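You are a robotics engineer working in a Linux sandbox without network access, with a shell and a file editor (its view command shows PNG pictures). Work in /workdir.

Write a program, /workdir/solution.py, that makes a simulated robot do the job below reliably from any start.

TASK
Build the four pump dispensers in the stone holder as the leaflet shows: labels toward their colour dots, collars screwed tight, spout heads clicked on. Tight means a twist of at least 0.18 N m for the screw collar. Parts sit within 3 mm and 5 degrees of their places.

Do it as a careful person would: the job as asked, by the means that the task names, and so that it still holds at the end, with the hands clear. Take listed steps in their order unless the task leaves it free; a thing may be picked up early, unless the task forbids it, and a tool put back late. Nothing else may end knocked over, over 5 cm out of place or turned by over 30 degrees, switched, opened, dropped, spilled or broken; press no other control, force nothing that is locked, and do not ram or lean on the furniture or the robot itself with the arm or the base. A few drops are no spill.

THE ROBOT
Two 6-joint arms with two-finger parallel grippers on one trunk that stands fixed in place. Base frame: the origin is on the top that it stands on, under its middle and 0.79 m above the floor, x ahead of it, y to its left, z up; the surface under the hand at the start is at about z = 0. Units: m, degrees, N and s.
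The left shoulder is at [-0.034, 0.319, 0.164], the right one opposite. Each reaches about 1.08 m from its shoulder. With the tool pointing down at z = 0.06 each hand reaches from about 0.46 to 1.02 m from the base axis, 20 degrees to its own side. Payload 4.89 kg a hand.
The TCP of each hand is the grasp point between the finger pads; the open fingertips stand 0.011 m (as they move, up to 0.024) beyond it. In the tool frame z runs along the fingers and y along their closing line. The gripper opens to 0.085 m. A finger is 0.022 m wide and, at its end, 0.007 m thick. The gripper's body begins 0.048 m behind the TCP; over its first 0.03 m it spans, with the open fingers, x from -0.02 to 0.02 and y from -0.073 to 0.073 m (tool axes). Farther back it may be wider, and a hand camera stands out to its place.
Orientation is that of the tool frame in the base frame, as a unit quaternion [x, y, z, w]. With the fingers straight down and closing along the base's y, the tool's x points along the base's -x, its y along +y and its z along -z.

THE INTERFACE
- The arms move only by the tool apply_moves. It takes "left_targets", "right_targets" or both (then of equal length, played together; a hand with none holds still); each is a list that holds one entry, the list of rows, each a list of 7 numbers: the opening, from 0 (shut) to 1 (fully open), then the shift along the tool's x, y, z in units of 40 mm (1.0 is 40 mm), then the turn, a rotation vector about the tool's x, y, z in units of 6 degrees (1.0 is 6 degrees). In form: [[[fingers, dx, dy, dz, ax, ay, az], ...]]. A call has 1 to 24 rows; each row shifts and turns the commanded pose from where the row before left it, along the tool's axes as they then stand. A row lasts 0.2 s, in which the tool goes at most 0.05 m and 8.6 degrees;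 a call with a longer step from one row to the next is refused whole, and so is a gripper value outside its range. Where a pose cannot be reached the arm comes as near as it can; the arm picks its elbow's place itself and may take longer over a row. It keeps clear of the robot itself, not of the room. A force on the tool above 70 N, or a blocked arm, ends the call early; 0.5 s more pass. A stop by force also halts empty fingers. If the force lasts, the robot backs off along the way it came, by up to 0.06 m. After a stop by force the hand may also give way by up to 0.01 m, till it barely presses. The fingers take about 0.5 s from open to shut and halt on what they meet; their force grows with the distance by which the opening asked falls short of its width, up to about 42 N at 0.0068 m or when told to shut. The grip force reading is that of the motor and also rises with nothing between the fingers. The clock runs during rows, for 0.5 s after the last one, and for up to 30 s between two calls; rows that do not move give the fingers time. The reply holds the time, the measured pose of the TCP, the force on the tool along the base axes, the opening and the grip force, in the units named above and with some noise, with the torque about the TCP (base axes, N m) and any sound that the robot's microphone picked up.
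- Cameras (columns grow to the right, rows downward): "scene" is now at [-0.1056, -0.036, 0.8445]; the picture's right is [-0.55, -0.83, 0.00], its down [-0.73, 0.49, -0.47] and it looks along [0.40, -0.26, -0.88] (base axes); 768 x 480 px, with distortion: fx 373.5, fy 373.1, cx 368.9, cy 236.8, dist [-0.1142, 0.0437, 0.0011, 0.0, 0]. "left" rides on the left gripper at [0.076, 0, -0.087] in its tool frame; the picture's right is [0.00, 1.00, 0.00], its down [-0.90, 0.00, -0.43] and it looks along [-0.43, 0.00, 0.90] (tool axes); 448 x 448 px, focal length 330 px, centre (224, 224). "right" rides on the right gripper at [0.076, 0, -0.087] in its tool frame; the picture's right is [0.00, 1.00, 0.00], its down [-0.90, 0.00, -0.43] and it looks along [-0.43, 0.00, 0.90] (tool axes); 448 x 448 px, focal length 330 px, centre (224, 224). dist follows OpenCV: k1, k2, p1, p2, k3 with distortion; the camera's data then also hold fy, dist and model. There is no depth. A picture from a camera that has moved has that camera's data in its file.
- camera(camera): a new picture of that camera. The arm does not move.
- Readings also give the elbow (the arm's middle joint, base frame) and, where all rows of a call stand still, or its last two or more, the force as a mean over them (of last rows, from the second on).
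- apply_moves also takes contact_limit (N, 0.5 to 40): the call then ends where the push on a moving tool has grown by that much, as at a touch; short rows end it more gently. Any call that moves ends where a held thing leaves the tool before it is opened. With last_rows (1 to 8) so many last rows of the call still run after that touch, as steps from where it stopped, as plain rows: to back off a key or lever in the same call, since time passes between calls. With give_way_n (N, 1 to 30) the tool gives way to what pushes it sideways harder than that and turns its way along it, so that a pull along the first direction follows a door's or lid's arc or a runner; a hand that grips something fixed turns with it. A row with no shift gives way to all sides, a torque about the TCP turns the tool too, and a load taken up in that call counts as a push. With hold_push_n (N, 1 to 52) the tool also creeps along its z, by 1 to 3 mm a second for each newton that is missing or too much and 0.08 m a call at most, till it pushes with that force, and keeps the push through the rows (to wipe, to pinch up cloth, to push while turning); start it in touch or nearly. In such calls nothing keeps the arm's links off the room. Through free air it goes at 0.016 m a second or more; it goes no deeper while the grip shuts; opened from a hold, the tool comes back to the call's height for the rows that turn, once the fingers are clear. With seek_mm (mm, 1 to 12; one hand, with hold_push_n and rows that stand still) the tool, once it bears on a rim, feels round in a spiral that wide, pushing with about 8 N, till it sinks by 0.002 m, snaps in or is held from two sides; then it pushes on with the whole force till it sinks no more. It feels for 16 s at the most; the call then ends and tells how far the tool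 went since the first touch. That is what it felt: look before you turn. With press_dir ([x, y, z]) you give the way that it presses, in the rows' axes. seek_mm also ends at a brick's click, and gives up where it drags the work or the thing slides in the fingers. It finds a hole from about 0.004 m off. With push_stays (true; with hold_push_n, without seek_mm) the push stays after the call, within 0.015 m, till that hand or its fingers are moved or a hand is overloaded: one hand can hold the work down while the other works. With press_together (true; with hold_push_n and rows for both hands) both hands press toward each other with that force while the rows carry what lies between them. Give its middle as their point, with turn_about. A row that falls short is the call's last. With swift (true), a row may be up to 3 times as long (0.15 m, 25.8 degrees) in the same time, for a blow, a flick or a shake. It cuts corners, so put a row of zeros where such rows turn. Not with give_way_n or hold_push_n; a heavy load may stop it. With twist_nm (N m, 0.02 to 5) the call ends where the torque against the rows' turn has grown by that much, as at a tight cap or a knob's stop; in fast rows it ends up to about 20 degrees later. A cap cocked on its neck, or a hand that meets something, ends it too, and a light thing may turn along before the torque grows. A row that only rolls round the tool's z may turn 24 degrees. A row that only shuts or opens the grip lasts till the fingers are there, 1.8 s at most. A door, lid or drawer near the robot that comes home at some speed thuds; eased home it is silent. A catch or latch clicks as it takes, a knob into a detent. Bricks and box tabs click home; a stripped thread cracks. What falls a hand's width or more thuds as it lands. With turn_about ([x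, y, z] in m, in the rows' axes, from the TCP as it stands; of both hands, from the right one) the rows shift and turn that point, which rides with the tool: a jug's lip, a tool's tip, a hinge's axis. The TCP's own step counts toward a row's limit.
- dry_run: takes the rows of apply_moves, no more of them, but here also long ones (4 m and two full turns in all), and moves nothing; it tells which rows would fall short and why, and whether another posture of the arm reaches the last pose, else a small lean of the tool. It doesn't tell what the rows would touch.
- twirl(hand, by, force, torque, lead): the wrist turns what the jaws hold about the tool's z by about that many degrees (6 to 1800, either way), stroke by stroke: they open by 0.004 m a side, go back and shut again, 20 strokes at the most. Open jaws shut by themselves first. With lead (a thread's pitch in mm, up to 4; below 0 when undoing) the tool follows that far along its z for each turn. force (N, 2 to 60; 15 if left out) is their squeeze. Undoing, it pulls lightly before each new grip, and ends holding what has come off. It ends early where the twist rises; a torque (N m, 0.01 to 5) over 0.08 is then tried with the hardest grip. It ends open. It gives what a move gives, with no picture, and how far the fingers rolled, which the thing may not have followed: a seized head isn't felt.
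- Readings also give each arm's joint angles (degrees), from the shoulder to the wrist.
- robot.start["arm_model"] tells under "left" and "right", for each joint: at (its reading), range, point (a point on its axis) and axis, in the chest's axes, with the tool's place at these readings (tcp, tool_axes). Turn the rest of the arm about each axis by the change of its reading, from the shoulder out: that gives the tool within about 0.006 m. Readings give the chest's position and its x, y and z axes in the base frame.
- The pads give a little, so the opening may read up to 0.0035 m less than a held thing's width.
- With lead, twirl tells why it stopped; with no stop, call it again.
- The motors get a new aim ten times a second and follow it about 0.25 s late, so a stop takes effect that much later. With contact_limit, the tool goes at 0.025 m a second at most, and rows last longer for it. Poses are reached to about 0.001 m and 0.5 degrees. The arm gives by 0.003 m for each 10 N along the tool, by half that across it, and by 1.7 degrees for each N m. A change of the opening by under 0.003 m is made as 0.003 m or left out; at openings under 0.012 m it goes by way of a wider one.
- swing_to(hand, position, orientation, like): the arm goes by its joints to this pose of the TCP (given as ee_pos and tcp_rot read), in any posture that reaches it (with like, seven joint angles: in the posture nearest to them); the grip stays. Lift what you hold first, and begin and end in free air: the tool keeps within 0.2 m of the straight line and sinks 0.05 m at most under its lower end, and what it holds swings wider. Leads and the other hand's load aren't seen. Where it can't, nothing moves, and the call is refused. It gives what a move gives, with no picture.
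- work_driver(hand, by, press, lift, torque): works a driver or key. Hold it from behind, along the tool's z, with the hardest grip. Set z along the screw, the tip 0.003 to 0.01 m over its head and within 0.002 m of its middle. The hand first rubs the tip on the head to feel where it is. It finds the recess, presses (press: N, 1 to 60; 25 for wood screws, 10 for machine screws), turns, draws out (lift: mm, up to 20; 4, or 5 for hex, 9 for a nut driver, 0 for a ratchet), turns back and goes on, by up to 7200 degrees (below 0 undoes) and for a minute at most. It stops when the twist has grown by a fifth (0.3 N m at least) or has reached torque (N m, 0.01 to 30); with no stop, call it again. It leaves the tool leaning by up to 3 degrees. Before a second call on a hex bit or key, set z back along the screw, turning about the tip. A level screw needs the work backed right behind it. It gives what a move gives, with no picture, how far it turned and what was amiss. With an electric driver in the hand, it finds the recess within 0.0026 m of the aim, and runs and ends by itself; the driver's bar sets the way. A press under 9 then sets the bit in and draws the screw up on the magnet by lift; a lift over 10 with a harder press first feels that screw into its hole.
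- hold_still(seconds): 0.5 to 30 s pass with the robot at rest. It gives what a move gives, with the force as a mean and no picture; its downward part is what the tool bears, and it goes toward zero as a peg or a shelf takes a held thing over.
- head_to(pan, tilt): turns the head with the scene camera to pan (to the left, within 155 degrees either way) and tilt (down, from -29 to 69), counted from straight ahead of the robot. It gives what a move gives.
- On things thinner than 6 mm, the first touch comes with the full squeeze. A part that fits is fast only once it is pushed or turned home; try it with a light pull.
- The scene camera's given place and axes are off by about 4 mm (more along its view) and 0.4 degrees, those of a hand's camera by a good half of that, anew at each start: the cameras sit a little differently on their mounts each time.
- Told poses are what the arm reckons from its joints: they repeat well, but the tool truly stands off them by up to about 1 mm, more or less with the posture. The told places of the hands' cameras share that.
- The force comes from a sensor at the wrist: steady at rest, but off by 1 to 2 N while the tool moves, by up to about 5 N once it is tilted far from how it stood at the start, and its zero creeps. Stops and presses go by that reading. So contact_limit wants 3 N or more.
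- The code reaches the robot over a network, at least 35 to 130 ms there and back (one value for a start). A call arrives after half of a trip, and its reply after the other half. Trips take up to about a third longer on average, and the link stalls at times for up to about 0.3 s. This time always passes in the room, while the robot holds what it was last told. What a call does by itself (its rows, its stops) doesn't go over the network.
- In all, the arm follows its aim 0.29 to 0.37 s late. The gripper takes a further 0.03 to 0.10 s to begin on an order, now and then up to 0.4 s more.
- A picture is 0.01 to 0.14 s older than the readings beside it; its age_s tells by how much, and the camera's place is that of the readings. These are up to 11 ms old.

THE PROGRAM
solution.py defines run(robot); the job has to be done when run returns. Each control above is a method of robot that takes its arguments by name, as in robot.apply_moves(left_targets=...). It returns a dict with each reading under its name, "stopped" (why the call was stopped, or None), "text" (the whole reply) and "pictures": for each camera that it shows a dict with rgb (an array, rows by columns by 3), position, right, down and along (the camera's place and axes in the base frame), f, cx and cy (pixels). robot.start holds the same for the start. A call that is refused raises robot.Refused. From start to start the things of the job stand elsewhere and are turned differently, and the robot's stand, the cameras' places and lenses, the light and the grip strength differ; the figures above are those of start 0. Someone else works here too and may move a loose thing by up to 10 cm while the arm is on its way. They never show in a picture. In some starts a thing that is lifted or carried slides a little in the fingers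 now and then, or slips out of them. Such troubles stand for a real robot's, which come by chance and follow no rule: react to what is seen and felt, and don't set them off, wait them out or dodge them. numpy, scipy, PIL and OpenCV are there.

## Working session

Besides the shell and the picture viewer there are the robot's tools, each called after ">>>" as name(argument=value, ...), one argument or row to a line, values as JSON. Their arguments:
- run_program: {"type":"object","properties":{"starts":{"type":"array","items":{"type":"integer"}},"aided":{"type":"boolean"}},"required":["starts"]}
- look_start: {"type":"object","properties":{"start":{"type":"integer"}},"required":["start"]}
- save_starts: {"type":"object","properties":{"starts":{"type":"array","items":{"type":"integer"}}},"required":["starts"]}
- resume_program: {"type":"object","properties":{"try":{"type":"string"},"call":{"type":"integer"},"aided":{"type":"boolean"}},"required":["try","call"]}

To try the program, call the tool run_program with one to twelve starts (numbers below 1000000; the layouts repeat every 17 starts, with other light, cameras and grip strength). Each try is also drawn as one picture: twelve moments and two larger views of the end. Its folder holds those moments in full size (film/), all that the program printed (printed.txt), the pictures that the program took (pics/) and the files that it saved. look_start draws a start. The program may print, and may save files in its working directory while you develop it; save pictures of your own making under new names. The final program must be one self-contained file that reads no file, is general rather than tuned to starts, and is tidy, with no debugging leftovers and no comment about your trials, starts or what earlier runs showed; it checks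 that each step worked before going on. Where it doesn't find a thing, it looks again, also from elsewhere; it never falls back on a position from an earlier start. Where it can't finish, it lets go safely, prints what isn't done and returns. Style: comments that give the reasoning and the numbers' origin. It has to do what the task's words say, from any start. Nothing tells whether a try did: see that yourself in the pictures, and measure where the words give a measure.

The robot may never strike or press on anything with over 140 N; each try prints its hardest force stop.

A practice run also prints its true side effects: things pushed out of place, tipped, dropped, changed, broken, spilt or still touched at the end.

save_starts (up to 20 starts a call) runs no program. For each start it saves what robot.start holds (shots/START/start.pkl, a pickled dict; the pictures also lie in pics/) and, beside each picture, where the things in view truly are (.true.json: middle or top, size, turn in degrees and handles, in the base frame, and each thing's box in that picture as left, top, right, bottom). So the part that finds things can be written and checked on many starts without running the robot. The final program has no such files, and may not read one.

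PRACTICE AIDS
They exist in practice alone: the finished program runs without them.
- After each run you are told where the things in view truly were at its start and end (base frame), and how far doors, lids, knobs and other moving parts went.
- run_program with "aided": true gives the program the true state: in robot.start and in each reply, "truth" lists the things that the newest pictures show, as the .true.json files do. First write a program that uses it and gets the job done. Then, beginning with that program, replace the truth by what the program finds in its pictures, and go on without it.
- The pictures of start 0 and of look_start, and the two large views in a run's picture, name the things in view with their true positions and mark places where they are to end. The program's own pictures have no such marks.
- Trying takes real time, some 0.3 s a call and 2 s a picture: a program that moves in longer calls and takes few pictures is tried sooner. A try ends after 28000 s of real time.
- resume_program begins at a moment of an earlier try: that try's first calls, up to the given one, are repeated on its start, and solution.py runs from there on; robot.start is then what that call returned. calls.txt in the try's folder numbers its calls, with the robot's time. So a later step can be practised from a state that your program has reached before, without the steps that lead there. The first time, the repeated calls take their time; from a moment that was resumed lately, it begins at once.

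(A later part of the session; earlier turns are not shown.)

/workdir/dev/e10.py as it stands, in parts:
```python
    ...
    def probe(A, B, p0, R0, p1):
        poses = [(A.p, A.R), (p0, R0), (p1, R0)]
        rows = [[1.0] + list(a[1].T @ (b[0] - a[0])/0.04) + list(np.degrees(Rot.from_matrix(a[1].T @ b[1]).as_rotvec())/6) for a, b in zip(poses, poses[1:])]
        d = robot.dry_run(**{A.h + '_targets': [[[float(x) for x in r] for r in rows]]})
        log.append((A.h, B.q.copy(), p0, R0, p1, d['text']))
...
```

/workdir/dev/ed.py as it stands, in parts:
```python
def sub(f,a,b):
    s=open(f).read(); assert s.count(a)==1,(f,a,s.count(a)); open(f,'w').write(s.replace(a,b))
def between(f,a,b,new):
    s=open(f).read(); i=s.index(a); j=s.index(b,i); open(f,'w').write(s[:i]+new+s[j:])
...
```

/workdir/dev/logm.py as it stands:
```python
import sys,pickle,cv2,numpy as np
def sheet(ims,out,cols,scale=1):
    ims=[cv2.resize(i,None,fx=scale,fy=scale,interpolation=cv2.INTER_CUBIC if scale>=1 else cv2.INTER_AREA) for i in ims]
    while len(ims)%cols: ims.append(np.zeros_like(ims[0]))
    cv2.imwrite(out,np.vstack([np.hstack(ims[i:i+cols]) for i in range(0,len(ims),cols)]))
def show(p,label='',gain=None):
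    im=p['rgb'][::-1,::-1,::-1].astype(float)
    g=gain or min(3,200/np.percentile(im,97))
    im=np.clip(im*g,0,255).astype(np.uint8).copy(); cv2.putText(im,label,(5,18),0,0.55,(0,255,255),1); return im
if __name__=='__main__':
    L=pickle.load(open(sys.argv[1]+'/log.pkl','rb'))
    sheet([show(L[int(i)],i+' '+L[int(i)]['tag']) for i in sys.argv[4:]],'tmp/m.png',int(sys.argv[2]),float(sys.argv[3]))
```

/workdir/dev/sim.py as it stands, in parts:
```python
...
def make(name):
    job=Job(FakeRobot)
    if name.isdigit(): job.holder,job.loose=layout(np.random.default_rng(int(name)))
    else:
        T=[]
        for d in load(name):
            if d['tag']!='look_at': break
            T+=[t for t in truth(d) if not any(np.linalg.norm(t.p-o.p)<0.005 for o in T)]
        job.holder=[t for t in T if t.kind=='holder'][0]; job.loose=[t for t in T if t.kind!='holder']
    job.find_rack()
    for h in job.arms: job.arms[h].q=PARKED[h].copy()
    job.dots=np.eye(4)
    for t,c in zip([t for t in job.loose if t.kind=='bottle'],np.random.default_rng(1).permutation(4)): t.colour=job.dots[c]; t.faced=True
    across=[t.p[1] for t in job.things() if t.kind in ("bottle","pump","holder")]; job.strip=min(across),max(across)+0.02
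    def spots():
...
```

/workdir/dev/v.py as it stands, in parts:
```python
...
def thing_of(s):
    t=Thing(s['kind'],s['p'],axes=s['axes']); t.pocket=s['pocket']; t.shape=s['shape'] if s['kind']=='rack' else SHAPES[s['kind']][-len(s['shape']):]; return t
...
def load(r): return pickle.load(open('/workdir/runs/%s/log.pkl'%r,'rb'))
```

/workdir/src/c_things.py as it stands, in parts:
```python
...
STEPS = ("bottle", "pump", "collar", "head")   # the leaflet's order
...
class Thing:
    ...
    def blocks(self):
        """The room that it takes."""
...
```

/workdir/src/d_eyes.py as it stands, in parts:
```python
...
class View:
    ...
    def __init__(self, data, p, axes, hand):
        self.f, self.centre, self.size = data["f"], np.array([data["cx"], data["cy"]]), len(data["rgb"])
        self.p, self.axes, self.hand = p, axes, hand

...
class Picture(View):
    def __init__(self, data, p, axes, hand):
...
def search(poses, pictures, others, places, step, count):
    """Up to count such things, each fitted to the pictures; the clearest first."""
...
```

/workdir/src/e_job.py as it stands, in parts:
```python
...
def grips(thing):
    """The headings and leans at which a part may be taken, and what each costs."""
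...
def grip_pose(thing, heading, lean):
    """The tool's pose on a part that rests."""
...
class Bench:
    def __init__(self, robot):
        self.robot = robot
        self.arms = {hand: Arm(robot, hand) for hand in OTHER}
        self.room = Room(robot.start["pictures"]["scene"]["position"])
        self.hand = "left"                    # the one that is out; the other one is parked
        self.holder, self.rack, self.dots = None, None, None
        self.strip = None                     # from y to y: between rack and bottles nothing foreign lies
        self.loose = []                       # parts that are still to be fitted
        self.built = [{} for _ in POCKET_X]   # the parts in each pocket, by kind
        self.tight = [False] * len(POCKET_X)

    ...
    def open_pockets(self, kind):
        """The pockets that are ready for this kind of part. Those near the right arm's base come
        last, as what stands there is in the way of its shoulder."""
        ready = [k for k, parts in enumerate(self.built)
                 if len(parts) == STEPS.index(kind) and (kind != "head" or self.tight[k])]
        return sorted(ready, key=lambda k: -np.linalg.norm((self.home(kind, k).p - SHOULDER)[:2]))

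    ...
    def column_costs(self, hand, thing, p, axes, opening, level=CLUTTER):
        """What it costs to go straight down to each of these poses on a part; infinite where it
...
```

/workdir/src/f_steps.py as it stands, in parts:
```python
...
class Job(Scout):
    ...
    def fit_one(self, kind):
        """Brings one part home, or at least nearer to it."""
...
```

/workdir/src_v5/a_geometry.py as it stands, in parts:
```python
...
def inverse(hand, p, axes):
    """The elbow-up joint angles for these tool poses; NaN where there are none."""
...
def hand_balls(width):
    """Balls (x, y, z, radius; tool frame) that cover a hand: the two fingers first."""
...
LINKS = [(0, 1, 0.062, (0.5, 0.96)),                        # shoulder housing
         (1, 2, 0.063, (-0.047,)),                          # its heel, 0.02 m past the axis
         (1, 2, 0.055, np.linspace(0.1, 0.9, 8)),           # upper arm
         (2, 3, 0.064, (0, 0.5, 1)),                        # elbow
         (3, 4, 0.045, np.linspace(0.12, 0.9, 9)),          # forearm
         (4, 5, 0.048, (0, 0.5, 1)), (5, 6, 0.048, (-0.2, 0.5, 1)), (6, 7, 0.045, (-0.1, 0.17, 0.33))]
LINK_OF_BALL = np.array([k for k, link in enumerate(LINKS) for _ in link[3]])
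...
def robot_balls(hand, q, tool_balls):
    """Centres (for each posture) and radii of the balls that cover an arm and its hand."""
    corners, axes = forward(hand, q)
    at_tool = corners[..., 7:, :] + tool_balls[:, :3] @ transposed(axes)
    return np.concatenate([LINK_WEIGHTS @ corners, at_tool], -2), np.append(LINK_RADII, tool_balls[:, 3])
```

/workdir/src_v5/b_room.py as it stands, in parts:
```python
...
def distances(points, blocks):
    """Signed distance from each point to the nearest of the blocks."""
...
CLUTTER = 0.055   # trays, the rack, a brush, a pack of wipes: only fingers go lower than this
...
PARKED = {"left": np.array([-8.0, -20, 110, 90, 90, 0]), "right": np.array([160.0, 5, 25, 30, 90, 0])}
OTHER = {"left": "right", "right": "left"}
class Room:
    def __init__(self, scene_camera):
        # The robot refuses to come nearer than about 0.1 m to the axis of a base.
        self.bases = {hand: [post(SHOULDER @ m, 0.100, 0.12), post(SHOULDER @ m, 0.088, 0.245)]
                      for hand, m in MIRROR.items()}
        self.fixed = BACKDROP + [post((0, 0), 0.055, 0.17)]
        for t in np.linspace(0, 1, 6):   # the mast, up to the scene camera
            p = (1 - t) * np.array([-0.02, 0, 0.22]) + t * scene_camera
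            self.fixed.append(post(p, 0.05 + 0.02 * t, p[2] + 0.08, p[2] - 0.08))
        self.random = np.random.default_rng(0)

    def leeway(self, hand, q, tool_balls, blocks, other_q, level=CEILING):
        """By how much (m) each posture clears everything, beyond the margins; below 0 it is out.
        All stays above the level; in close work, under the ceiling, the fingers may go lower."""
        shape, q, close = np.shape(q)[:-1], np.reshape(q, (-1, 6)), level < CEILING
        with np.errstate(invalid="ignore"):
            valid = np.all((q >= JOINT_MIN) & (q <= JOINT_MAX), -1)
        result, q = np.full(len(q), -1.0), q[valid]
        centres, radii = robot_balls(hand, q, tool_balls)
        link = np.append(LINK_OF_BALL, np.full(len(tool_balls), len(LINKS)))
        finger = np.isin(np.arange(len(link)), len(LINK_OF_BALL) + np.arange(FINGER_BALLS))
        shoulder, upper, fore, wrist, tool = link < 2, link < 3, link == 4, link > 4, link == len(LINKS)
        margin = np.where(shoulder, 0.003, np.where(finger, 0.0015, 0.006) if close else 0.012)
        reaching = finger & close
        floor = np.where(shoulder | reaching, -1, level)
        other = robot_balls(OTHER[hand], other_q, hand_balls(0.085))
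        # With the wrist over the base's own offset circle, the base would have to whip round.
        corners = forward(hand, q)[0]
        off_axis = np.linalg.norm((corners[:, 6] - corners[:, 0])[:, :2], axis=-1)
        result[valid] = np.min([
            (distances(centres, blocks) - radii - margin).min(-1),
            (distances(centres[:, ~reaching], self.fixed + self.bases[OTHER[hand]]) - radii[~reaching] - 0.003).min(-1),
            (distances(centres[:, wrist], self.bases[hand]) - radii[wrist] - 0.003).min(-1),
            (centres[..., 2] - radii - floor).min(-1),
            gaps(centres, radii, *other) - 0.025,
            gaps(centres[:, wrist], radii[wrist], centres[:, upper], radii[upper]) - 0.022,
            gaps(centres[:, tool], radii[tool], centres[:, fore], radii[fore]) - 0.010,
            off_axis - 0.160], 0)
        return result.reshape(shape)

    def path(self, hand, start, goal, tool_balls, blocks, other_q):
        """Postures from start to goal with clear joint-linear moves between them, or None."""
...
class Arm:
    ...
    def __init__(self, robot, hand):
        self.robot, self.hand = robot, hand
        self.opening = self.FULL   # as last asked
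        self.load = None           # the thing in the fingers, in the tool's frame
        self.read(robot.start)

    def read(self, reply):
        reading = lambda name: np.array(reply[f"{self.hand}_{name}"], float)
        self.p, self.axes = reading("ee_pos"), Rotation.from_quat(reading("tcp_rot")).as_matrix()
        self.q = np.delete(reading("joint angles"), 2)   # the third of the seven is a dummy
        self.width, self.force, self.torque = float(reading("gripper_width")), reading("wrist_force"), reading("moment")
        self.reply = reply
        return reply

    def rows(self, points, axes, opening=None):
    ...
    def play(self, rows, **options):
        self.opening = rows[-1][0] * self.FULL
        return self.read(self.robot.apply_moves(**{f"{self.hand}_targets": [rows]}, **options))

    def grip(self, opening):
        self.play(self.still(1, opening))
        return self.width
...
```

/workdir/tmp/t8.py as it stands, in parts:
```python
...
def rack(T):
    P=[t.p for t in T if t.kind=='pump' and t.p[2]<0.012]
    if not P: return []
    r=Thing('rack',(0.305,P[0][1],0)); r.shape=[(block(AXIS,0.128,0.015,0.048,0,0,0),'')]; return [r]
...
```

```bash
cd /workdir; cat dev/notable.sh dev/drops.sh dev/drill.sh dev/ed.py; grep -h -i "refus" runs/*/printed.txt | cut -c1-260 | sort | uniq -c | sort -rn | head -20
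```

```text
#!/bin/bash
# notable.sh run : only lines that are out of the ordinary
grep -v "changed by as much\|^    feel.*False\|^    read\|heard: snap\|strokes: [0-9]'\]$\|rose to the torque\|^    screw\|gauge rise -\?0\." /workdir/runs/$1/printed.txt | cut -c1-${2:-160} \
| grep -v "measure.*moved \[ *-\?[0-2]\.[0-9]* *-\?[0-2]\.[0-9]* *-\?[0-3]\.[0-9]* *\].*sc \(0.[6789]\|1.0\).*\(ERR \[ *-\?[01]\.. *-\?[01]\.. *-\?[01]\.. *\]\( -\?[0-2]\)\?\( truetilt 1\)\?\|no truth)\|[0-9]\)$" \
| grep -v "in_hand.*moved \[ *-\?[01]\.[0-9]* *-\?[01]\.[0-9]* *-\?0\.[0-9]* *\] turn \[ *-\?[01]\.[0-9]* *-\?[01]\.[0-9]* *-\?[012]\.[0-9]* *\] sc 0.[6789].\( ERR \[ *-\?[01]\.. *-\?[01]\.. *-\?[01]\.. *\]\( -\?[0-2]\)\?\( truetilt 1\)\?\| (no truth)\)\?$" \
| grep -v "^    feel.*True off \[ *-\?[01]\.. *-\?[01]\.. *\([5678]\|15\|16\)\.. *\]"
#!/bin/bash
# drops.sh run : the story of the troubles only
sed -n '/^PICK/,$p' /workdir/runs/$1/printed.txt | grep -v "spots\|^    feel\|^    read\|^    in_hand.*moved\|^    measure.*moved\|snap\|TIDY\|heard: thud'\]$\|slipped out\|^    screw\|gauge" | sed 's/ cpu [0-9]* real [0-9]*//; s/heading/h/; s/   */  /g' | cut -c1-${2:-150} | uniq -c | sed 's/^ *1 //'
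#!/bin/bash
sed -n '/^PICK/,$p' /workdir/runs/$1/printed.txt | grep -v "spots\|^    feel\|^    read\|^    in_hand.*moved\|^    measure.*moved\|snap\|TIDY\|heard: thud'\]$\|slipped out\|^    screw\|gauge\|^Not done" | sed 's/ cpu [0-9]* real [0-9]*//; s/heading/h/; s/   */  /g' | cut -c1-${2:-170} | uniq -c | sed 's/^ *1 //'
def sub(f,a,b):
    s=open(f).read(); assert s.count(a)==1,(f,a,s.count(a)); open(f,'w').write(s.replace(a,b))
def between(f,a,b,new):
    s=open(f).read(); i=s.index(a); j=s.index(b,i); open(f,'w').write(s[:i]+new+s[j:])
A,B,C,D,E,F=['/workdir/src/'+n+'.py' for n in ('a_geometry','b_room','c_things','d_eyes','e_job','f_steps')]
T='/workdir/dev/trace.py'
      1 Refused: it found no way there; nothing moved
```

```bash
cd /workdir; export OMP_NUM_THREADS=1 OPENBLAS_NUM_THREADS=1; cat dev/pj.py; python3 tmp/t_probe.py 2>&1 | cut -c1-200
```

```text
import sys,re; sys.path.insert(0,'/workdir/dev')
from v import *
import v
class FakeRobot:
    start=pickle.load(open('/workdir/shots/12/start.pkl','rb'))
v.Camera=lambda arm: None
def job_at(r,call):
    """the job as it stood at the last picture up to this call"""
    L=load(r); i=max(k for k,d in enumerate(L) if d['call']<=call); d=L[i]; job=Job(FakeRobot); T=things(d)
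    for t,s in zip(T,d['things']): t.fallen=s.get('fallen',t.axes[2,2]<0.999)
    job.holder=[t for t in T if t.kind=='holder'][0]; job.rack=([t for t in T if t.kind=='rack']+[None])[0]
    job.loose=[t for t in T if t.kind in STEPS and t.pocket is None]
    for t in T:
        if t.pocket is not None: job.built[t.pocket][t.kind]=t
    job.tight=['collar' in b for b in job.built]
    for h in job.arms: job.arms[h].q=PARKED[h].copy()
    job.hand=d['hand']; job.arms[job.hand].q=d['q']
    T0=things([x for x in L if x['tag']=='pick'][0]); across=[t.p[1] for t in T0 if t.kind in ("bottle","pump","holder")]; job.strip=min(across),max(across)+0.02
    pic=mkpic(d); job.look_at=lambda *a,**k: pic; job.pic=pic; job.L=L; job.i=i
    return job
def desc(t): return '%s %s dir%.0f tilt%.0f'%(t.kind,np.rint(t.middle*1e3).astype(int).tolist(),t.direction,np.degrees(np.arccos(np.clip(t.axes[2,2],-1,1))))
left 23 meet the robot's body mast 15(11) obase 7(45) [ 65.  52.  65. 129.  68. -60.] [ 0.18 -0.4   0.08]
left 23 meet the robot's body mast 29(11) obase -6(38) [  66.   44.   67.   96.   70. -129.] [ 0.14 -0.35  0.1 ]
left 22 meet the other arm obase -31(34) [ 69.  31.  98. 176.  72. 164.] [ 0.11 -0.38  0.2 ]
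left 23 meet the robot's body own 9(23) self 28(26) [ 10. -42. 159. 102.  47.  68.] [0.12 0.4  0.3 ]
left 22 meet the other arm obase -7(39) [ 64.  35.  84. 149.  62. -40.] [ 0.14 -0.4   0.18]
left 23 meet the robot's body mast 28(11) obase 6(38) [  63.   54.   54.   78.   62. -140.] [ 0.17 -0.36  0.08]
left 21 meet the other arm mast 27(11) obase -17(34) other 39(34) [63. 57. 36. 90. 40. 86.] [ 0.13 -0.46  0.21]
right 23 meet the robot's body self 25(48) [ 14. -50. 149. 100.  90.  96.] [ 0.14 -0.26  0.2 ]
right 23 meet the robot's body own 10(23) self 24(26) [  37.  -42.  159.  117.   90. -135.] [ 0.11 -0.38  0.3 ]
right 23 meet the robot's body self 30(38) [ -22.  -49.  144.   84.   68. -118.] [ 0.22 -0.27  0.2 ]
right 22 meet the robot's body self 29(46) [  -3.  -32.  145.   83.   62. -141.] [ 0.17 -0.24  0.18]
right 22 meet the robot's body own 10(38) [-51. -10. 154. 112. 131. -48.] [ 0.15 -0.51  0.08]
right 23 meet the other arm mast 34(26) foot 38(26) other 26(29) [ 69.  32. 107. 139. 140. -91.] [0.12 0.18 0.25]
right 21 meet the robot's body mast 12(11) self 26(38) [ -34.  -39.  144.   87.   73. -140.] [-0.09 -0.16  0.5 ]
right 21 meet the robot's body mast 22(13) own 8(34) self 40(38) [-75. -41. 139.  78. 119. -53.] [ 0.1  -0.51  0.18]
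right 23 meet the robot's body self 29(45) [ 16. -51. 148.  97.  90.  73.] [ 0.14 -0.27  0.17]
right 20 meet the robot's body own 12(23) self 22(26) [  4.  16. 160. 214.  80. -12.] [ 0.21 -0.4   0.18]
right 23 meet the robot's body self 28(48) [  0. -43. 142.  60.  56.  35.] [ 0.1  -0.22  0.24]
right 21 meet the robot's body self 24(41) [-127.  -33.  137.   73.   74.   24.] [ 0.15 -0.6   0.16]
right 22 meet the robot's body self 29(48) [-130.  -21.  146.   83.   60.   29.] [ 0.13 -0.62  0.15]
right 22 meet the robot's body self 29(41) [-129.  -24.  137.   72.   71.   21.] [ 0.17 -0.61  0.15]
mast left passed with [ 3.  4.  6. 10.]
mast right passed with [ 2.  3.  5. 11.]
foot left passed with [ 3.  7. 15. 60.]
foot right passed with [-3.  5. 18. 99.]
obase left passed with [-27.   3.   8.  40.]
obase right passed with [ 60. 117. 203. 348.]
own left passed with [  4.  16. 138. 252.]
own right passed with [ 4.  5.  8. 15.]
other left passed with [ 27.  54.  86. 115.]
other right passed with [ 25.  31.  86. 233.]
self left passed with [ 22.  35. 139. 247.]
self right passed with [22. 23. 27. 35.]
```

```bash
cd /workdir; grep -h -i "keeps\|fell short\|falls short\|could not\|itself" runs/*/printed.txt | cut -c1-260 | sed 's/#[0-9]* t[0-9]*//' | sort | uniq -c | sort -rn | head -20
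```

```text
(no output)
```

```bash
cd /workdir; export OMP_NUM_THREADS=1 OPENBLAS_NUM_THREADS=1; cp -r src src_v6; (time python3 dev/sim.py $(seq 100 129) > tmp/sim_before_a.txt) 2>&1 | grep real & (python3 dev/sim.py $(seq 130 159) > tmp/sim_before_b.txt); wait; cat tmp/sim_before_[ab].txt | grep -c .; grep -c FAIL tmp/sim_before_[ab].txt;  grep -h "FAIL\|spot" tmp/sim_before_[ab].txt | cut -c1-250
```

```text
Still running in the background as job /tmp/bash_jobs.1000/f562b74073cb (pid 8203).
```

```bash
cd /workdir; cat tmp/sim_before_[ab].txt | cut -c1-200 | tail -70
```

```text
100 rack -0.54 near 0.218 L L L15 L | R R R R15 | R15 R15 R L25 sl4 sl1 sl1 sl1 | L L L FAIL-head[[0.17, -0.35]] | 31s
101 rack -0.44 near 0.274 L L L L | R R R15 R25 | R L L15 R25 sr3 sr2 sr2 sr1 | R R R L | 27s
102 rack -0.49 near 0.296 L L L L | R R R15 R25 | R R R15 R15 sr2 sr1 sr1 sr1 | R R L FAIL-head[[0.28, -0.27]] | 18s
103 rack -0.49 near 0.196 L L L15 R(spot [0.41 0.08]) L | R R15 R25 R15 | R R15 L15 L25 sl3 sl1 sl1 sl1 | L L L L | 76s
104 rack -0.54 near 0.218 L L L L | R R R R15 | R R15 R15 R25 sr3 sr1 sr1 sr27 | R R R R25 | 25s
105 rack -0.44 near 0.261 L L L L | R R R15 R25 | R R R R15 sr2 sr1 sr1 sr1 | R R R R | 16s
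106 rack -0.49 near 0.262 L L L L | R R R15 R25 | R R R R25 sr3 sr1 sr1 sr1 | R R R R | 15s
107 rack -0.39 near 0.330 L L L L | L R R R25 | R R L R35 sr4 sr1 sr1 sr1 | R R R L15 | 15s
108 rack -0.39 near 0.250 L L L L | L R R R25 | R R L L15 sl2 sl1 sl1 sl1 | L L L15 L | 16s
109 rack -0.49 near 0.333 L L L L | R R R15 R25 | R R R25 R35 sr5 sr1 sr1 sr1 | R R R L | 17s
110 rack -0.49 near 0.213 L L L L | R R R15 R25 | R R R15 R35 sl28 sl1 sl1 sl1 | L L L L | 26s
111 rack -0.49 near 0.226 L L L L | R R R15 R25 | R R15 L25 L25 sl4 sl1 sl1 sl1 | L L L L | 24s
112 rack -0.39 near 0.367 L L L L | L R R R25 | R R L L25 sl4 sl1 sl1 sl1 | L L L R | 15s
113 rack -0.44 near 0.253 L L L L | R R R15 R25 | R25 R25 R15 L sl0 sl1 sl1 sl1 | L L L L | 14s
114 rack -0.39 near 0.280 L L L L | L R R R25 | R R L R35 sr4 sr2 sr2 sr1 | R R L15 L15 | 19s
115 rack -0.54 near 0.266 L L L L | R R R R15 | R R R15 R15 sr2 sr1 sr1 sr2 | R R L L | 14s
116 rack -0.44 near 0.384 L L L L | R R R15 R25 | R R L L15 sl2 sl1 sl1 sl2 | L L L L | 14s
117 rack -0.39 near 0.311 L L L L | L R R R25 | R R R R sr4 sr1 sr1 sr1 | R R L L15 | 16s
118 rack -0.44 near 0.328 L L L L | R R R15 R25 | R R L L15 sl2 sl1 sl1 sl2 | L L L L | 15s
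119 rack -0.49 near 0.232 L L L L | R R R15 R25 | R R R25 R35 sr3 sr1 sr1 sr1 | R R R R | 15s
120 rack -0.44 near 0.259 L L L L | R R R15 R25 | R R L L15 sl3 sl1 sl1 sl1 | L L L R | 15s
121 rack -0.44 near 0.320 L L L L | R R R15 R25 | R R25 R15 R15 sr2 sr1 sr1 sr1 | R R R R | 16s
122 rack -0.59 near 0.212 L L25(spot [ 0.41 -0.37]) R15 R R | R R15 R R | R R15 R R25 sr4 sr26 sl31 FAIL-screw | L R15 R R15 | 94s
123 rack -0.39 near 0.339 L L L L | L R R R25 | R L L15 FAIL-collar[[0.22, -0.44]] sl2 sl1 sl1 sl1 | L L L L15 | 22s
124 rack -0.59 near 0.199 L L L L | R R R R(spot [ 0.41 -0.04]) R15(spot [ 0.41 -0.4 ]) R15 | R R R15 L35 sl6 sl1 sl1 sl1 | L L L L | 90s
125 rack -0.49 near 0.233 L L L L | R R R15 R25 | R R R15 L15 sl7 sl2 sl2 sl2 | L L L L | 20s
126 rack -0.44 near 0.211 L L L L | R R R15 R25 | R R L L sl0 sl1 sl1 sl1 | L L L L | 36s
127 rack -0.49 near 0.196 L L L L | R R15 R15 R15(spot [0.41 0.11]) R25 | R L L15 L15 sl3 sl1 sl1 sl1 | L L L L | 60s
128 rack -0.54 near 0.243 L L L L | R R R R15 | R R R15 R15 sr2 sr1 sr2 sr2 | R R R L | 23s
129 rack -0.49 near 0.275 L L L L | R R R15 R25 | R R R15 R25 sr3 sr1 sr1 sr1 | R R R L | 27s
130 rack -0.54 near 0.261 L L L L | R R R R15 | R R R15 L15 sl6 sl2 sl2 sl3 | L L L L | 18s
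131 rack -0.49 near 0.250 L L L L | R R R15 R25 | R R15 R15 R35 sr4 sr2 sr2 sr1 | R R R R | 17s
132 rack -0.59 near 0.205 L L L25 L | R R R R | R15 R15 R15 R35 sl29 sl1 sl1 sl2 | L L L L | 40s
133 rack -0.49 near 0.261 L L L L | R R R15 R25 | R R R15 R25 sr4 sr1 sr2 sr2 | R R R L25 | 19s
134 rack -0.54 near 0.228 L L L L25(spot [ 0.31 -0.03]) L | R R R R15 | R R15 R15 L25 sl8 sl2 sl2 sl2 | L L L L | 44s
135 rack -0.49 near 0.297 L L L L | R R R15 R25 | R R15 R15 R25 sr4 sr1 sr1 sr1 | R R L L25 | 13s
136 rack -0.59 near 0.177 L L L R R(spot [ 0.34 -0.17]) R15 | R R15 R45 | R R15 R15 R25 sr5 sr2 sr2 sl32 | L L L L15(spot [ 0.41 -0.04]) L | 52s
137 rack -0.49 near 0.224 L L L L | R R R15 R25 | R L R25 L25 sl8 sl2 sl2 sl2 | L L L L15 | 23s
138 rack -0.54 near 0.242 L L L L | R R R R15 | R R R25 L25 sl3 sl2 sl2 sl2 | L L L L | 12s
139 rack -0.49 near 0.206 L L L L | R R R15 R25 | R R R R35 sr3 sr1 sr1 sl29 | L L L L | 30s
140 rack -0.54 near 0.219 L L L L | R R R R15 | R R R R15 sl31 sl2 sl2 sl2 | L L L L | 30s
141 rack -0.44 near 0.268 L L L L | R R R15 R25 | R R R15 R25 sr3 sr1 sr1 sr1 | R R R R | 17s
142 rack -0.39 near 0.307 L L15 L L | L R R R25 | R R L R35 sr4 sr1 sr1 sr1 | R R R L | 21s
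143 rack -0.59 near 0.193 L L L R R25 L sl6 | R15 L45 L45 | R15 R25 R35 sl29 sl1 sl1 | L L L L | 76s
144 rack -0.44 near 0.320 L L L L | R R R15 R25 | R R R L15 sl2 sl1 sl1 sl1 | L L L L | 14s
145 rack -0.49 near 0.270 L L L L | R R R15 R25 | R R15 R25 L35 sl6 sl1 sl1 sl1 | L L L FAIL-head[[0.31, -0.29]] | 12s
146 rack -0.59 near 0.197 L L L15 L35(spot [ 0.17 -0.01]) L35(spot [ 0.31 -0.01]) R15 | R R R R15 | R R R R15 sr4 sr2 sl31 FAIL-screw | L L L L(spot [ 0.41 -0.01]) R15 | 72s
147 rack -0.39 near 0.324 L L L L | L R R R25 | R R25 R25 R35 sr4 sr1 sr1 sr2 | R R R R | 30s
148 rack -0.39 near 0.305 L L L L | L R R R25 | R R L L35 sl10 sl1 sl1 sl1 | L L L L | 24s
149 rack -0.44 near 0.205 L L L L | R R R15 R25 | R R L25 R25 sl29 sl1 sl1 sl1 | L L L L | 38s
150 rack -0.49 near 0.290 L L L L | R R R15 R25 | R R R R15 sr3 sr1 sr1 sr1 | R R L L15 | 24s
151 rack -0.54 near 0.187 L L L R(spot [0.41 0.03]) R25(spot [ 0.41 -0.36]) L | L35 L35 L45 L35 | L L L15 L35 sl5 sl1 sl1 sl2 | L L L L15 | 159s
152 rack -0.54 near 0.231 L L L L | R R R R15 | R R R R15 sr4 sr2 sr2 sr2 | R R L FAIL-head[[0.19, -0.34]] | 26s
153 rack -0.54 near 0.235 L L L L | R R R R15 | R R R15 FAIL-collar[[0.2, -0.49]] sr3 sr2 sr2 sr2 | R R L L | 24s
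154 rack -0.44 near 0.241 L L L L | R R R15 R25 | R R L L15 sl3 sl1 sl1 sl43 | L L L L | 34s
```

```bash
cd /workdir; ls -d runs/*/log.pkl | cut -d/ -f2 | tr '\n' ' '; sed -n 1,40p dev/v.py; sleep 100; cat /tmp/bash_jobs.1000/f562b74073cb/stdout | cut -c1-200 | head -5
```

```text
016_start0 018_start13 018_start3 019_start14 019_start7 020_start0 020_start3 021_start0 021_start13 023_start3 024_start14 024_start16 024_start2 024_start5 024_start7 024_start9 025_start2 025_start4 025_start6 025_start8 026_start10 026_start11 027_start10 028_start10 029_start1 029_start15 030_start17 030_start19 import sys,pickle,glob,time; sys.path.insert(0,'/workdir/dev')
from logm import sheet
for f in sorted(glob.glob('/workdir/src/[a-f]_*.py')): exec(compile(open(f).read(),f,'exec'))
np.set_printoptions(precision=2,suppress=True,linewidth=200)
NAMES = {'stone holder':'holder','square bottle':'bottle','dip tube pump':'pump','screw collar':'collar','spout head':'head'}
def truth(d):
    out=[]
    for t in d['truth']:
        if t['name'] in NAMES and t['tilt']<8:
            k=NAMES[t['name']]; th=Thing(k,np.array(t['centre'])-HEIGHT[k]/2*UP,t['yaw'])
            if k=='head': th.p=th.at(0,0.010,0)
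            out.append(th)
    return out
def thing_of(s):
    t=Thing(s['kind'],s['p'],axes=s['axes']); t.pocket=s['pocket']; t.shape=s['shape'] if s['kind']=='rack' else SHAPES[s['kind']][-len(s['shape']):]; return t
def things(d): return [thing_of(s) for s in d['things']]
def mkpic(d,mount=None):
    place,cax=mount or d.get('mount') or (CAMERA_PLACE,CAMERA_AXES)
    A=np.array([d['right'],d['down'],d['along']]).T@CAMERA_AXES.T
    A=Rotation.from_matrix(A).as_matrix()
    h=Thing('hand',d['tcp'],axes=A); h.shape=hand_shape(d['width']); H=[h]
    if isinstance(d.get('load'),dict): H.append(thing_of(d['load']).carried_by(h.p,A))
    pic=Picture(d,d['tcp']+A@place,A@cax,H); pic.tool=(d['tcp'],A); return pic
def overlay(pic,items,centre=None,w=120,out=480,gain=None,others=[]):
    if centre is None: c=np.array([224,224]); w=448
    else: c=pic.project(centre)
    s=out/w; M=np.array([[-s,0,out/2+s*c[0]],[0,-s,out/2+s*c[1]]])
    im=cv2.warpAffine(pic.rgb,M,(out,out),flags=cv2.INTER_CUBIC)[...,::-1]
    im=np.clip(im*(gain or min(3,220/max(np.percentile(im,97),1))),0,255).astype(np.uint8).copy()
    for th,col in items:
        P,N=pic.edges(th,[t for t in pic.hand if t.kind!=th.kind]+others,2.0)
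        for q in pic.project(P)@M[:,:2].T+M[:,2]: cv2.circle(im,tuple(np.round(q*8).astype(int)),8,col,-1,cv2.LINE_AA,3)
    return im
def load(r): return pickle.load(open('/workdir/runs/%s/log.pkl'%r,'rb'))
real	13m50.694s
```

```bash
cd /workdir; ls shots/3 shots/3/pics; python3 - <<'E'
import json,glob
for s in range(17):
    T=[]
    for f in glob.glob(f'shots/{s}/pics/*.true.json'):
        d=json.load(open(f)); d=d if isinstance(d,list) else d.get('things',d)
        for t in d:
            if not any(t['name']==o['name'] and sum(abs(a-b) for a,b in zip(t.get('centre',t.get('top')),o.get('centre',o.get('top'))))<0.005 for o in T): T.append(t)
    from collections import Counter
    c=Counter(t['name'] for t in T); print(s,[c[k] for k in ('stone holder','square bottle','dip tube pump','screw collar','spout head')])
print(T[0])
E
```

```text
shots/3:
pics
start.pkl

shots/3/pics:
000_left.json
000_left.png
000_left.true.json
000_right.json
000_right.png
000_right.true.json
000_scene.json
000_scene.png
000_scene.true.json
0 [1, 4, 4, 4, 3]
1 [1, 4, 1, 3, 4]
2 [1, 4, 2, 3, 4]
3 [1, 4, 2, 3, 4]
4 [1, 4, 1, 2, 4]
5 [1, 4, 3, 3, 4]
6 [1, 4, 1, 2, 4]
7 [1, 4, 1, 1, 4]
8 [1, 4, 2, 3, 4]
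9 [1, 4, 1, 2, 4]
10 [1, 4, 2, 2, 4]
11 [1, 4, 1, 2, 4]
12 [1, 4, 4, 4, 3]
13 [1, 4, 2, 2, 4]
14 [1, 4, 2, 2, 4]
15 [1, 4, 1, 2, 4]
16 [1, 4, 3, 4, 4]
{'name': 'stone holder', 'centre': [0.297, -0.242, 0.016], 'size': [0.28, 0.086, 0.032], 'yaw': -17.0, 'tilt': 0, 'foot_top_z': [0.0, 0.032], 'box': [370, 163, 416, 286]}
```

```bash
cd /workdir; export OMP_NUM_THREADS=1 OPENBLAS_NUM_THREADS=1; python3 - <<'E'
import sys; sys.path.insert(0,'/workdir/dev')
from ed import *
between('/workdir/dev/sim.py',"        T=[]\n        for d in load(name):","        job.holder=[t for t in T if t.kind=='holder']","        T=[t for t in pickle.load(open('/workdir/tmp/layouts.pkl','rb'))[name]]; T=[thing_of(s) for s in T if s['kind']!='rack']\n")
import pickle,glob
out={}
for f in sorted(glob.glob('runs/*/log.pkl')):
    L=pickle.load(open(f,'rb')); P=[d for d in L if d['tag']=='pick']
    s=int(f.split('start')[1].split('/')[0])%17
    if P and len(P[0]['things'])==18 and all(t['pocket'] is None for t in P[0]['things']): out['s%d'%s]=P[0]['things']
print(sorted(out)); pickle.dump(out,open('tmp/layouts.pkl','wb'))
sub(B,'''            (distances(centres[:, ~reaching], self.fixed + self.bases[OTHER[hand]]) - radii[~reaching] - 0.003).min(-1),
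            (distances(centres[:, wrist], self.bases[hand]) - radii[wrist] - 0.003).min(-1),
''','''            (distances(centres[:, ~reaching], self.fixed) - radii[~reaching] - 0.003).min(-1),
            (distances(centres, self.bases[OTHER[hand]]) - radii - 0.010).min(-1),
            (distances(centres[:, wrist], self.bases[hand]) - radii[wrist] - 0.012).min(-1),
''')
sub(B,"radii[upper]) - 0.022,","radii[upper]) - 0.031,")
E
(python3 dev/sim.py s0 s1 s2 s3 s4 s5 s6 s7 > tmp/sa.txt 2>&1 &  python3 dev/sim.py s8 s9 s10 s11 s13 s14 s15 s16 > tmp/sb.txt 2>&1; wait); cat tmp/s[ab].txt | cut -c1-220
```

```text
Traceback (most recent call last):
  File "/workdir/dev/sim.py", line 77, in <module>
    for s in sys.argv[1:]: simulate(s)
                           ~~~~~~~~^^^
  File "/workdir/dev/sim.py", line 63, in simulate
    job=make(name); t0=time.time()
  File "/workdir/dev/sim.py", line 32, in make
    T=[t for t in pickle.load(open('/workdir/tmp/layouts.pkl','rb'))[name]]; T=[thing_of(s) for s in T if s['kind']!='rack']
                              ~~~~^^^^^^^^^^^^^^^^^^^^^^^^^^^^^^^^^
FileNotFoundError: [Errno 2] No such file or directory: '/workdir/tmp/layouts.pkl'
Traceback (most recent call last):
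  File "/workdir/dev/sim.py", line 77, in <module>
    for s in sys.argv[1:]: simulate(s)
                           ~~~~~~~~^^^
  File "/workdir/dev/sim.py", line 63, in simulate
    job=make(name); t0=time.time()
  File "/workdir/dev/sim.py", line 32, in make
    T=[t for t in pickle.load(open('/workdir/tmp/layouts.pkl','rb'))[name]]; T=[thing_of(s) for s in T if s['kind']!='rack']
                              ~~~~^^^^^^^^^^^^^^^^^^^^^^^^^^^^^^^^^
FileNotFoundError: [Errno 2] No such file or directory: '/workdir/tmp/layouts.pkl'Traceback (most recent call last):
  File "<stdin>", line 9, in <module>
KeyError: 'things'
```

```bash
cd /workdir; export OMP_NUM_THREADS=1 OPENBLAS_NUM_THREADS=1; python3 - <<'E'
import sys; sys.path.insert(0,'/workdir/dev')
from ed import *
import pickle,glob
out={}
for f in sorted(glob.glob('runs/*/log.pkl')):
    L=pickle.load(open(f,'rb')); P=[d for d in L if d.get('tag')=='pick' and 'things' in d]
    s=int(f.split('start')[1].split('/')[0])%17
    if P and len(P[0]['things'])==18 and all(t['pocket'] is None for t in P[0]['things']): out['s%d'%s]=P[0]['things']
print(sorted(out)); pickle.dump(out,open('tmp/layouts.pkl','wb'))
sub(B,'''            (distances(centres[:, ~reaching], self.fixed + self.bases[OTHER[hand]]) - radii[~reaching] - 0.003).min(-1),
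            (distances(centres[:, wrist], self.bases[hand]) - radii[wrist] - 0.003).min(-1),
''','''            (distances(centres[:, ~reaching], self.fixed) - radii[~reaching] - 0.003).min(-1),
            (distances(centres, self.bases[OTHER[hand]]) - radii - 0.010).min(-1),
            (distances(centres[:, wrist], self.bases[hand]) - radii[wrist] - 0.012).min(-1),
''')
sub(B,"radii[upper]) - 0.022,","radii[upper]) - 0.031,")
E
(python3 dev/sim.py s0 s1 s2 s3 s4 s5 s6 s7 > tmp/sa.txt 2>&1 &  python3 dev/sim.py s8 s9 s10 s11 s13 s14 s15 s16 > tmp/sb.txt 2>&1; wait); cat tmp/s[ab].txt | cut -c1-220
```

```text
['s0', 's1', 's10', 's11', 's13', 's14', 's15', 's16', 's2', 's3', 's4', 's5', 's6', 's7', 's8', 's9']
s0 rack -0.49 near 0.288 L L L L | R R R15 R25 | R R25 R25 FAIL-collar[[0.14, -0.53]] sr4 sr1 sr1 sr61 | R R R R | 27s
s1 rack -0.49 near 0.217 L L L L | R R R15 R25 | R R R25 R35 sr3 sr1 sr1 sl29 | L L L L | 34s
s2 rack -0.49 near 0.221 L L L L | R R R15 R25 | R R R15 L25 sl4 sl1 sl1 sl1 | L L L L | 44s
s3 rack -0.39 near 0.297 L L L L | L R R R35 | R R L L sl4 sl1 sl1 sl2 | L L L L15 | 22s
s4 rack -0.59 near 0.281 R R R R | R R R R | R R R R15 sr3 sr1 sr1 sr1 | R R R R | 31s
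s5 rack -0.39 near 0.288 L L L L | L R R R35 | R R L R35 sr4 sr1 sr1 sr1 | R R R R | 26s
s6 rack -0.49 near 0.225 L L L L | R R R15 R25 | R R R15 L15 sl8 sl1 sl2 sl2 | L L L R25(spot [0.41 0.08]) R | 33s
s7 rack -0.49 near 0.188 L L L R(spot [ 0.41 -0.15]) L | R15 R25 R45 L25 | L L L15 L25 sl3 sl1 sl1 sl3 | L L L L | 80s
s8 rack -0.39 near 0.374 L L L L | L R R R25 | R R L L25 sl9 sl1 sl1 sl1 | L L L L | 26s
s9 rack -0.49 near 0.238 R25 R R R25(spot [ 0.4  -0.07]) R | R R R15 R25 | R R R25 L25 sl4 sl1 sl1 sl1 | L L L L | 23s
s10 rack -0.39 near 0.233 L L L L | L R R R25 | R L L L15 sl2 sl1 sl1 sl1 | L L L L15 | 28s
s11 rack -0.49 near 0.244 L L L L | R R R15 R25 | R R L25 FAIL-collar[[0.18, -0.38]] sl8 sl2 sl2 sl2 | L L L R15 | 17s
s13 rack -0.44 near 0.243 L L L L | R R R15 R35 | R R R15 L35 sl8 sl1 sl1 sl1 | L L L L | 22s
s14 rack -0.55 near 0.172 L L L L | L35 L35 L45 L35 | L15 L25 L25 L25 sl6 sl1 sl1 sl1 | L L L L | 105s
s15 rack -0.49 near 0.302 L L L L | R R R15 R25 | R R L15 L25 sl4 sl1 sl1 sl43 | L L L L | 21s
s16 rack -0.50 near 0.250 L L15 L L | R R R15 R25 | R R R15 L25 sl4 sl1 sl1 sl1 | L L L L | 19s
```

```bash
cd /workdir; grep -n -B12 -A12 "#186 " runs/029_start1/printed.txt | cut -c1-230; grep -h "does not get where\|was stopped\|did not arrive" runs/*/printed.txt | cut -c1-200 | sort | uniq -c
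```

```text
143-      bottle [ 348.2 -199.2   35. ] y264 tilt96 sc 0.68
144-      bottle [428.8 -64.7  23.4] y-89 tilt88 sc 0.47
145-  search bottle pic[46, 47] 30s 
146-      bottle [ 357.5 -126.2   21.6] y82 tilt76 sc 0.74
147-  EXAMINE #180 t541 bottle [ 348.2 -199.2   35. ] y264 tilt96 -> bottle [ 357.5 -126.2   21.6] y82 tilt76 fallen True sc 0.74 ERR [0.6 0.  0.7] 90 truetilt 76
148-    TRUE [([351, -171, 32], 76), ([281, 54, 53], 0), ([420, 57, 53], 0), ([343, -21, 53], 0)]
149-    spots [[219, -12], [160, -342], [264, -27], [204, 32], [204, -342]]
150-  TIDY #182 t576 [ 280.9 -150.2  301.6]
151-Trouble: drill: no spot plan.
152-DRILL bottle FAILED #183 t585 cpu 304 real 709
153-PICK #183 t585 left collar [ 198.4 -438.7    8.9] y0 heading 230 lean 25 cost 26 -> 3 collar [ 196.3 -251.2   91. ] y-113 cpu 304 real 710
154-    measure pic[49] collar moved [ 0.3 -1.2 -2.9] 0 sc 0.84 ERR [ 0.7  0.1 -0.5]
155:      #186 t593 apply_moves ["left hand out of reach, approached as far as the arm can: row 17 (row 17: the arm would meet the robot's body;"]
156:    feel #186 t593 False off [-0.4  0.3 14.7] f [ 0.1  0.8 -1.4] w 46.2
157:  TIDY #186 t593 [ 203.  -434.    81.5]
158-Trouble: the left arm does not get where it should.
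159-PICK #187 t595 left collar [ 380.7 -379.8    0. ] y-0 heading 120 lean 0 cost 0 -> 2 collar [ 264.2 -254.8   91. ] y-3 cpu 306 real 718
160-    measure pic[50] collar moved [0.7 1.2 0. ] 0 sc 0.85 ERR [ 0.3  0.4 -0.5]
161-    feel #190 t606 False off [-1.4 -0.5 -0.9] f [-0.3  0.7 -0.2] w 46.2
162-    measure pic[50, 51] collar moved [ 0.1 -0.4  0. ] 0 sc 0.86 ERR [ 0.4  0.  -0.5]
163-    feel #193 t610 False off [ 0.1 -0.   0.1] f [-0.4  0.  -0.6] w 46.2
164-    feel #194 t612 True off [0.2 0.3 3.8] f [-0.5  1.   0.1] w 46.2
165-    in_hand pic52 moved [-0.   0.1  0.2] turn [-0.1 -0.5  0. ] sc 0.82 ERR [ 0.3  0.2 -0.3]
166-DROP #199 t619 collar [ 380.1 -379.2  128.6] y0
167-      #200 t620 apply_moves ['heard: thud']
168-  TIDY #202 t622 [ 380.3 -378.5  159.8]
169-Trouble: a collar slipped out of the fingers.
      2 Once more: the right arm does not get where it should.
      1 Once more: the right arm was stopped: stopped in row 2 (right hand): the force on the tool passed its limit at 93 N (the readings are from after the stop); the commanded pose is now the measured one.
      1 Trouble: the left arm does not get where it should.
      1 Trouble: the right arm does not get where it should.
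```

```bash
cd /workdir; head -12 runs/031_start1/printed.txt | cut -c1-400; python3 - <<'E'
import pickle,re
cam,out=pickle.load(open('runs/031_start1/probe.pkl','rb'))
n=0
for h,w,t in out:
    if re.search(r'\(row (\d+): ',t):
        n+=1
        if n<4: print(t,'\n')
E
```

```text
left 1 every row is in reach
left 2 every row is in reach
left 51 left hand would fall short: row 24 (row 24: the arm would meet the robot's body; short by 0.026 m and 0.0 degrees; no clear posture reaches the last pose from here; it does with the tool turned by [8.0, 11.0, -6.0] degrees about the base axes)
left 61 left hand would fall short: row 24 (row 24: the arm would meet the robot's body; short by 0.011 m and 0.0 degrees; no clear posture reaches the last pose from here; it does with the tool turned by [-12.0, -8.0, 4.0] degrees about the base axes)
left 93 left hand would fall short: row 23, 24 (row 23: the arm would meet the other arm; short by 0.021 m and 0.0 degrees; no clear posture reaches the last pose from here; it does with the tool turned by [1.0, 19.0, -23.0] degrees about the base axes)
left 237 left hand would fall short: row 24 (row 24: the arm would meet the robot's body; short by 0.004 m and 0.0 degrees; no clear posture reaches the last pose from here; it does with the tool turned by [-6.0, 11.0, -7.0] degrees about the base axes)
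left 291 left hand would fall short: row 23, 24 (row 23: the arm would meet the other arm; short by 0.013 m and 0.0 degrees; no clear posture reaches the last pose from here; it does with the tool turned by [9.0, 21.0, -19.0] degrees about the base axes)
left 307 left hand would fall short: row 24 (row 24: the arm would meet the robot's body; short by 0.024 m and 0.0 degrees; no clear posture reaches the last pose from here; it does with the tool turned by [-22.0, 6.0, 19.0] degrees about the base axes)
left 309 left hand would fall short: row 22, 23, 24 (row 22: the arm would meet the other arm; short by 0.019 m and 0.0 degrees; no clear posture reaches the last pose from here)
right 1 every row is in reach
right 2 every row is in reach
right 26 right hand would fall short: row 24 (row 24: the arm would meet the robot's body; short by 0.015 m and 0.0 degrees; no clear posture reaches the last pose from here; it does with the tool turned by [-2.0, 15.0, 0.0] degrees about the base axes)
left hand would fall short: row 24 (row 24: the arm would meet the robot's body; short by 0.026 m and 0.0 degrees; no clear posture reaches the last pose from here; it does with the tool turned by [8.0, 11.0, -6.0] degrees about the base axes) 

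left hand would fall short: row 24 (row 24: the arm would meet the robot's body; short by 0.011 m and 0.0 degrees; no clear posture reaches the last pose from here; it does with the tool turned by [-12.0, -8.0, 4.0] degrees about the base axes) 

left hand would fall short: row 23, 24 (row 23: the arm would meet the other arm; short by 0.021 m and 0.0 degrees; no clear posture reaches the last pose from here; it does with the tool turned by [1.0, 19.0, -23.0] degrees about the base axes) 
```

```bash
cd /workdir; export OMP_NUM_THREADS=1 OPENBLAS_NUM_THREADS=1; python3 - <<'E'
import sys; sys.path.insert(0,'/workdir/dev')
from ed import *
sub(B,"radii[upper]) - 0.031,","radii[upper]) - 0.022,")
sub(B,"- radii - 0.010).min(-1),","- radii - 0.005).min(-1),")
sub(B,"- radii[wrist] - 0.012).min(-1),","- radii[wrist] - 0.003).min(-1),")
sub(B,'''    def __init__(self, scene_camera):
''','''    def __init__(self, scene_camera, arms):
        self.arms = arms
''')
sub(B,'''        result[valid] = np.min([
''','''        # Where the robot has held the arm back from its own body, stay 15 degrees away.
        off_refused = abs(q[:, None] - self.arms[hand].refused).max(-1).min(-1, initial=180)
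        result[valid] = np.min([
''')
sub(B,'''            off_axis - 0.160], 0)''','''            off_axis - 0.160, 0.0005 * (off_refused - 15)], 0)''')
sub(B,'''        self.opening = self.FULL   # as last asked
        self.load = None           # the thing in the fingers, in the tool's frame
''','''        self.opening = self.FULL          # as last asked
        self.load = None                  # the thing in the fingers, in the tool's frame
        self.refused = np.zeros((0, 6))   # postures from which it would not go on
''')
sub(B,'''        return self.read(self.robot.apply_moves(**{f"{self.hand}_targets": [rows]}, **options))
''','''        self.read(self.robot.apply_moves(**{f"{self.hand}_targets": [rows]}, **options))
        if "would meet" in self.reply["text"]:
            self.refused = np.vstack([self.refused, self.q])
''')
sub(B,'''        self.reply = reply
        return reply
''','''        self.reply = reply
''')
sub(E,'Room(robot.start["pictures"]["scene"]["position"])','Room(robot.start["pictures"]["scene"]["position"], self.arms)')
E
grep -n "self.read(\|\.play(" src/*.py | grep -v "^\S*\s*self\.\(read\|play\)(" ; (python3 dev/sim.py s0 s1 s7 s6 s15 > tmp/sa.txt 2>&1 &  python3 dev/sim.py s11 s14 s9 s3 > tmp/sb.txt 2>&1; wait); cat tmp/s[ab].txt | cut -c1-220
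```

```text
s0 rack -0.49 near 0.288 L L L L | R R R15 R25 | R R25 R15 R35 sr4 sr1 sr1 sr61 | R R R R | 24s
s1 rack -0.49 near 0.217 L L L L | R R R15 R25 | R R R25 L25 sl3 sl1 sl1 sl1 | L L L L | 38s
s7 rack -0.49 near 0.188 L L L R(spot [ 0.41 -0.15]) L | R15 R25 L25 L35 | L L L15 L25 sl3 sl1 sl1 sl2 | L L L L | 83s
s6 rack -0.49 near 0.225 L L L L | R R R15 R25 | R R R15 L15 sl8 sl1 sl2 sl2 | L L L R25(spot [0.41 0.08]) R | 53s
s15 rack -0.49 near 0.302 L L L L | R R R15 R25 | R R R25 R35 sr4 sr1 sr1 sr42 | R R R L | 26s
s11 rack -0.49 near 0.244 L L L L | R R R15 R25 | R R L25 FAIL-collar[[0.18, -0.38]] sl8 sl2 sl2 sl2 | L L L R15 | 19s
s14 rack -0.55 near 0.172 L L L L | L35 L35 L45 L35 | L15 L25 L25 L25 sl6 sl1 sl1 sl1 | L L L L | 103s
s9 rack -0.49 near 0.238 R25 R R R25(spot [ 0.4  -0.07]) R | R R R15 R25 | R R R25 R35 sr4 sr1 sr1 sr1 | R R R R | 31s
s3 rack -0.39 near 0.297 L L L L | L R R R25 | R R L L sl4 sl1 sl1 sl2 | L L L L15 | 28s
```

```bash
cd /workdir; export OMP_NUM_THREADS=1 OPENBLAS_NUM_THREADS=1; grep "^PICK" runs/026_start11/printed.txt | cut -c1-150; tail -3 runs/026_start11/printed.txt; cat > tmp/t_s11.py <<'E'
import sys; sys.path.insert(0,'/workdir/dev')
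from sim import *
job=make('s11')
for kind in STEPS[:2]:
    while job.open_pockets(kind): job.fit_one(kind)
print([ (t.p*1e3).round() for t in job.loose if t.kind=='collar'], job.holder.p, job.holder.yaw, job.rack.p)
c=[t for t in job.loose if t.kind=='collar' and abs(t.p[0]-0.18)<0.01 and abs(t.p[1]+0.38)<0.01][0]
for hand in OTHER:
    h,l,costs=grips(c); p,axes=grip_pose(c,h,l); q=inverse(hand,p,axes)
    lee=job.room.leeway(hand,q,hand_balls(0.046),job.blocks(c),PARKED[OTHER[hand]],CLUTTER); cc=job.column_costs(hand,c,p,axes,0.046)
    for i in np.argsort(-lee)[:6]:
        ce,r=robot_balls(hand,q[i],hand_balls(0.046)); link=np.append(LINK_OF_BALL,np.full(23,len(LINKS)))
        print(hand,h[i],l[i],'%.1f'%(lee[i]*1e3),cc[i],'base %.1f'%(1e3*(distances(ce,job.room.bases['right'])-r)[(link>4)|(hand=='left')].min()),'blocks %.1f'%(1e3*(distances(ce,job.blocks(c))-r).min()))
E
python3 tmp/t_s11.py
```

```text
PICK #20 t76 left head [170.2 117.3   0.7] y-141 heading 129 lean 0 cost 1 -> 1 head [ 296.9 -197.5  122.5] y-94 cpu 67 real 115
PICK #67 t243 right collar [ 363.4 -561.3    1.4] y0 heading 260 lean 0 cost 3 -> 3 collar [ 287.8 -333.2   91. ] y-94 cpu 375 real 524
PICK #156 t587 right head [198.8  45.5   6.5] y-81 heading 189 lean 0 cost 2 -> 0 head [ 301.5 -129.7  122.5] y-94 cpu 566 real 911
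PICK #199 t734 right bottle [421.4  56.8   5.3] y-88 heading -88 lean 0 cost 3 -> 2 bottle [ 292.4 -265.4   10. ] y-94 cpu 935 real 1365
PICK #226 t824 left bottle [422.8 -71.5  20.7] y78 tilt90 heading 258 lean -0 cost 62 -> None bottle [ 191.1 -113.7   24.8] y48 tilt90 cpu 988 real 14
PICK #255 t917 left head [ 205.4 -200.8    0.2] y8 heading 98 lean 0 cost 6 -> 2 head [ 292.4 -265.4  122.5] y-94 cpu 1025 real 1568
PICK #281 t985 left collar [ 206.1 -435.3    6.5] y0 heading 220 lean 25 cost 23 -> 3 collar [ 287.8 -333.2   91. ] y-44 cpu 1062 real 1643
DRILL collar FAILED #311 t1058 cpu 1093 real 1721
Not done: no bottle in place 1; no pump in place 1; no collar in place 1; no head in place 1; no bottle in place 2; no pump in place 2; no collar in place 2; no head in place 2; no bottle in place 3; no pump in place 3; no collar in place 3; no head in place 3; no bottle in place 4; no pump in place 4; no collar in place 4; no head in place 4.
END #314 t1063 cpu 1093 real 1725
[array([ 184., -379.,    1.]), array([ 363., -561.,    1.]), array([ 338., -435.,    7.]), array([ 206., -435.,    6.])] [ 0.29 -0.23  0.  ] -93.82839410364673 [ 0.3  -0.49  0.  ]
left 170.0 35.0 -0.3 inf base 10.8 blocks 5.5
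left 240.0 25.0 -3.5 inf base 1.5 blocks 10.9
left 250.0 25.0 -3.8 inf base 1.2 blocks 6.3
left 150.0 25.0 -4.2 inf base 3.2 blocks 6.5
left 160.0 25.0 -4.6 inf base 0.4 blocks 11.0
left 260.0 35.0 -6.3 inf base -1.3 blocks 2.8
right 240.0 35.0 -7.4 inf base 2.8 blocks -1.4
right 180.0 35.0 -7.6 inf base 15.2 blocks -1.6
right 230.0 35.0 -9.1 inf base 9.4 blocks -3.1
right 170.0 35.0 -11.9 inf base 10.8 blocks 5.5
right 250.0 35.0 -14.0 inf base -11.0 blocks -2.0
right 170.0 45.0 -14.1 inf base 11.6 blocks -5.4
```

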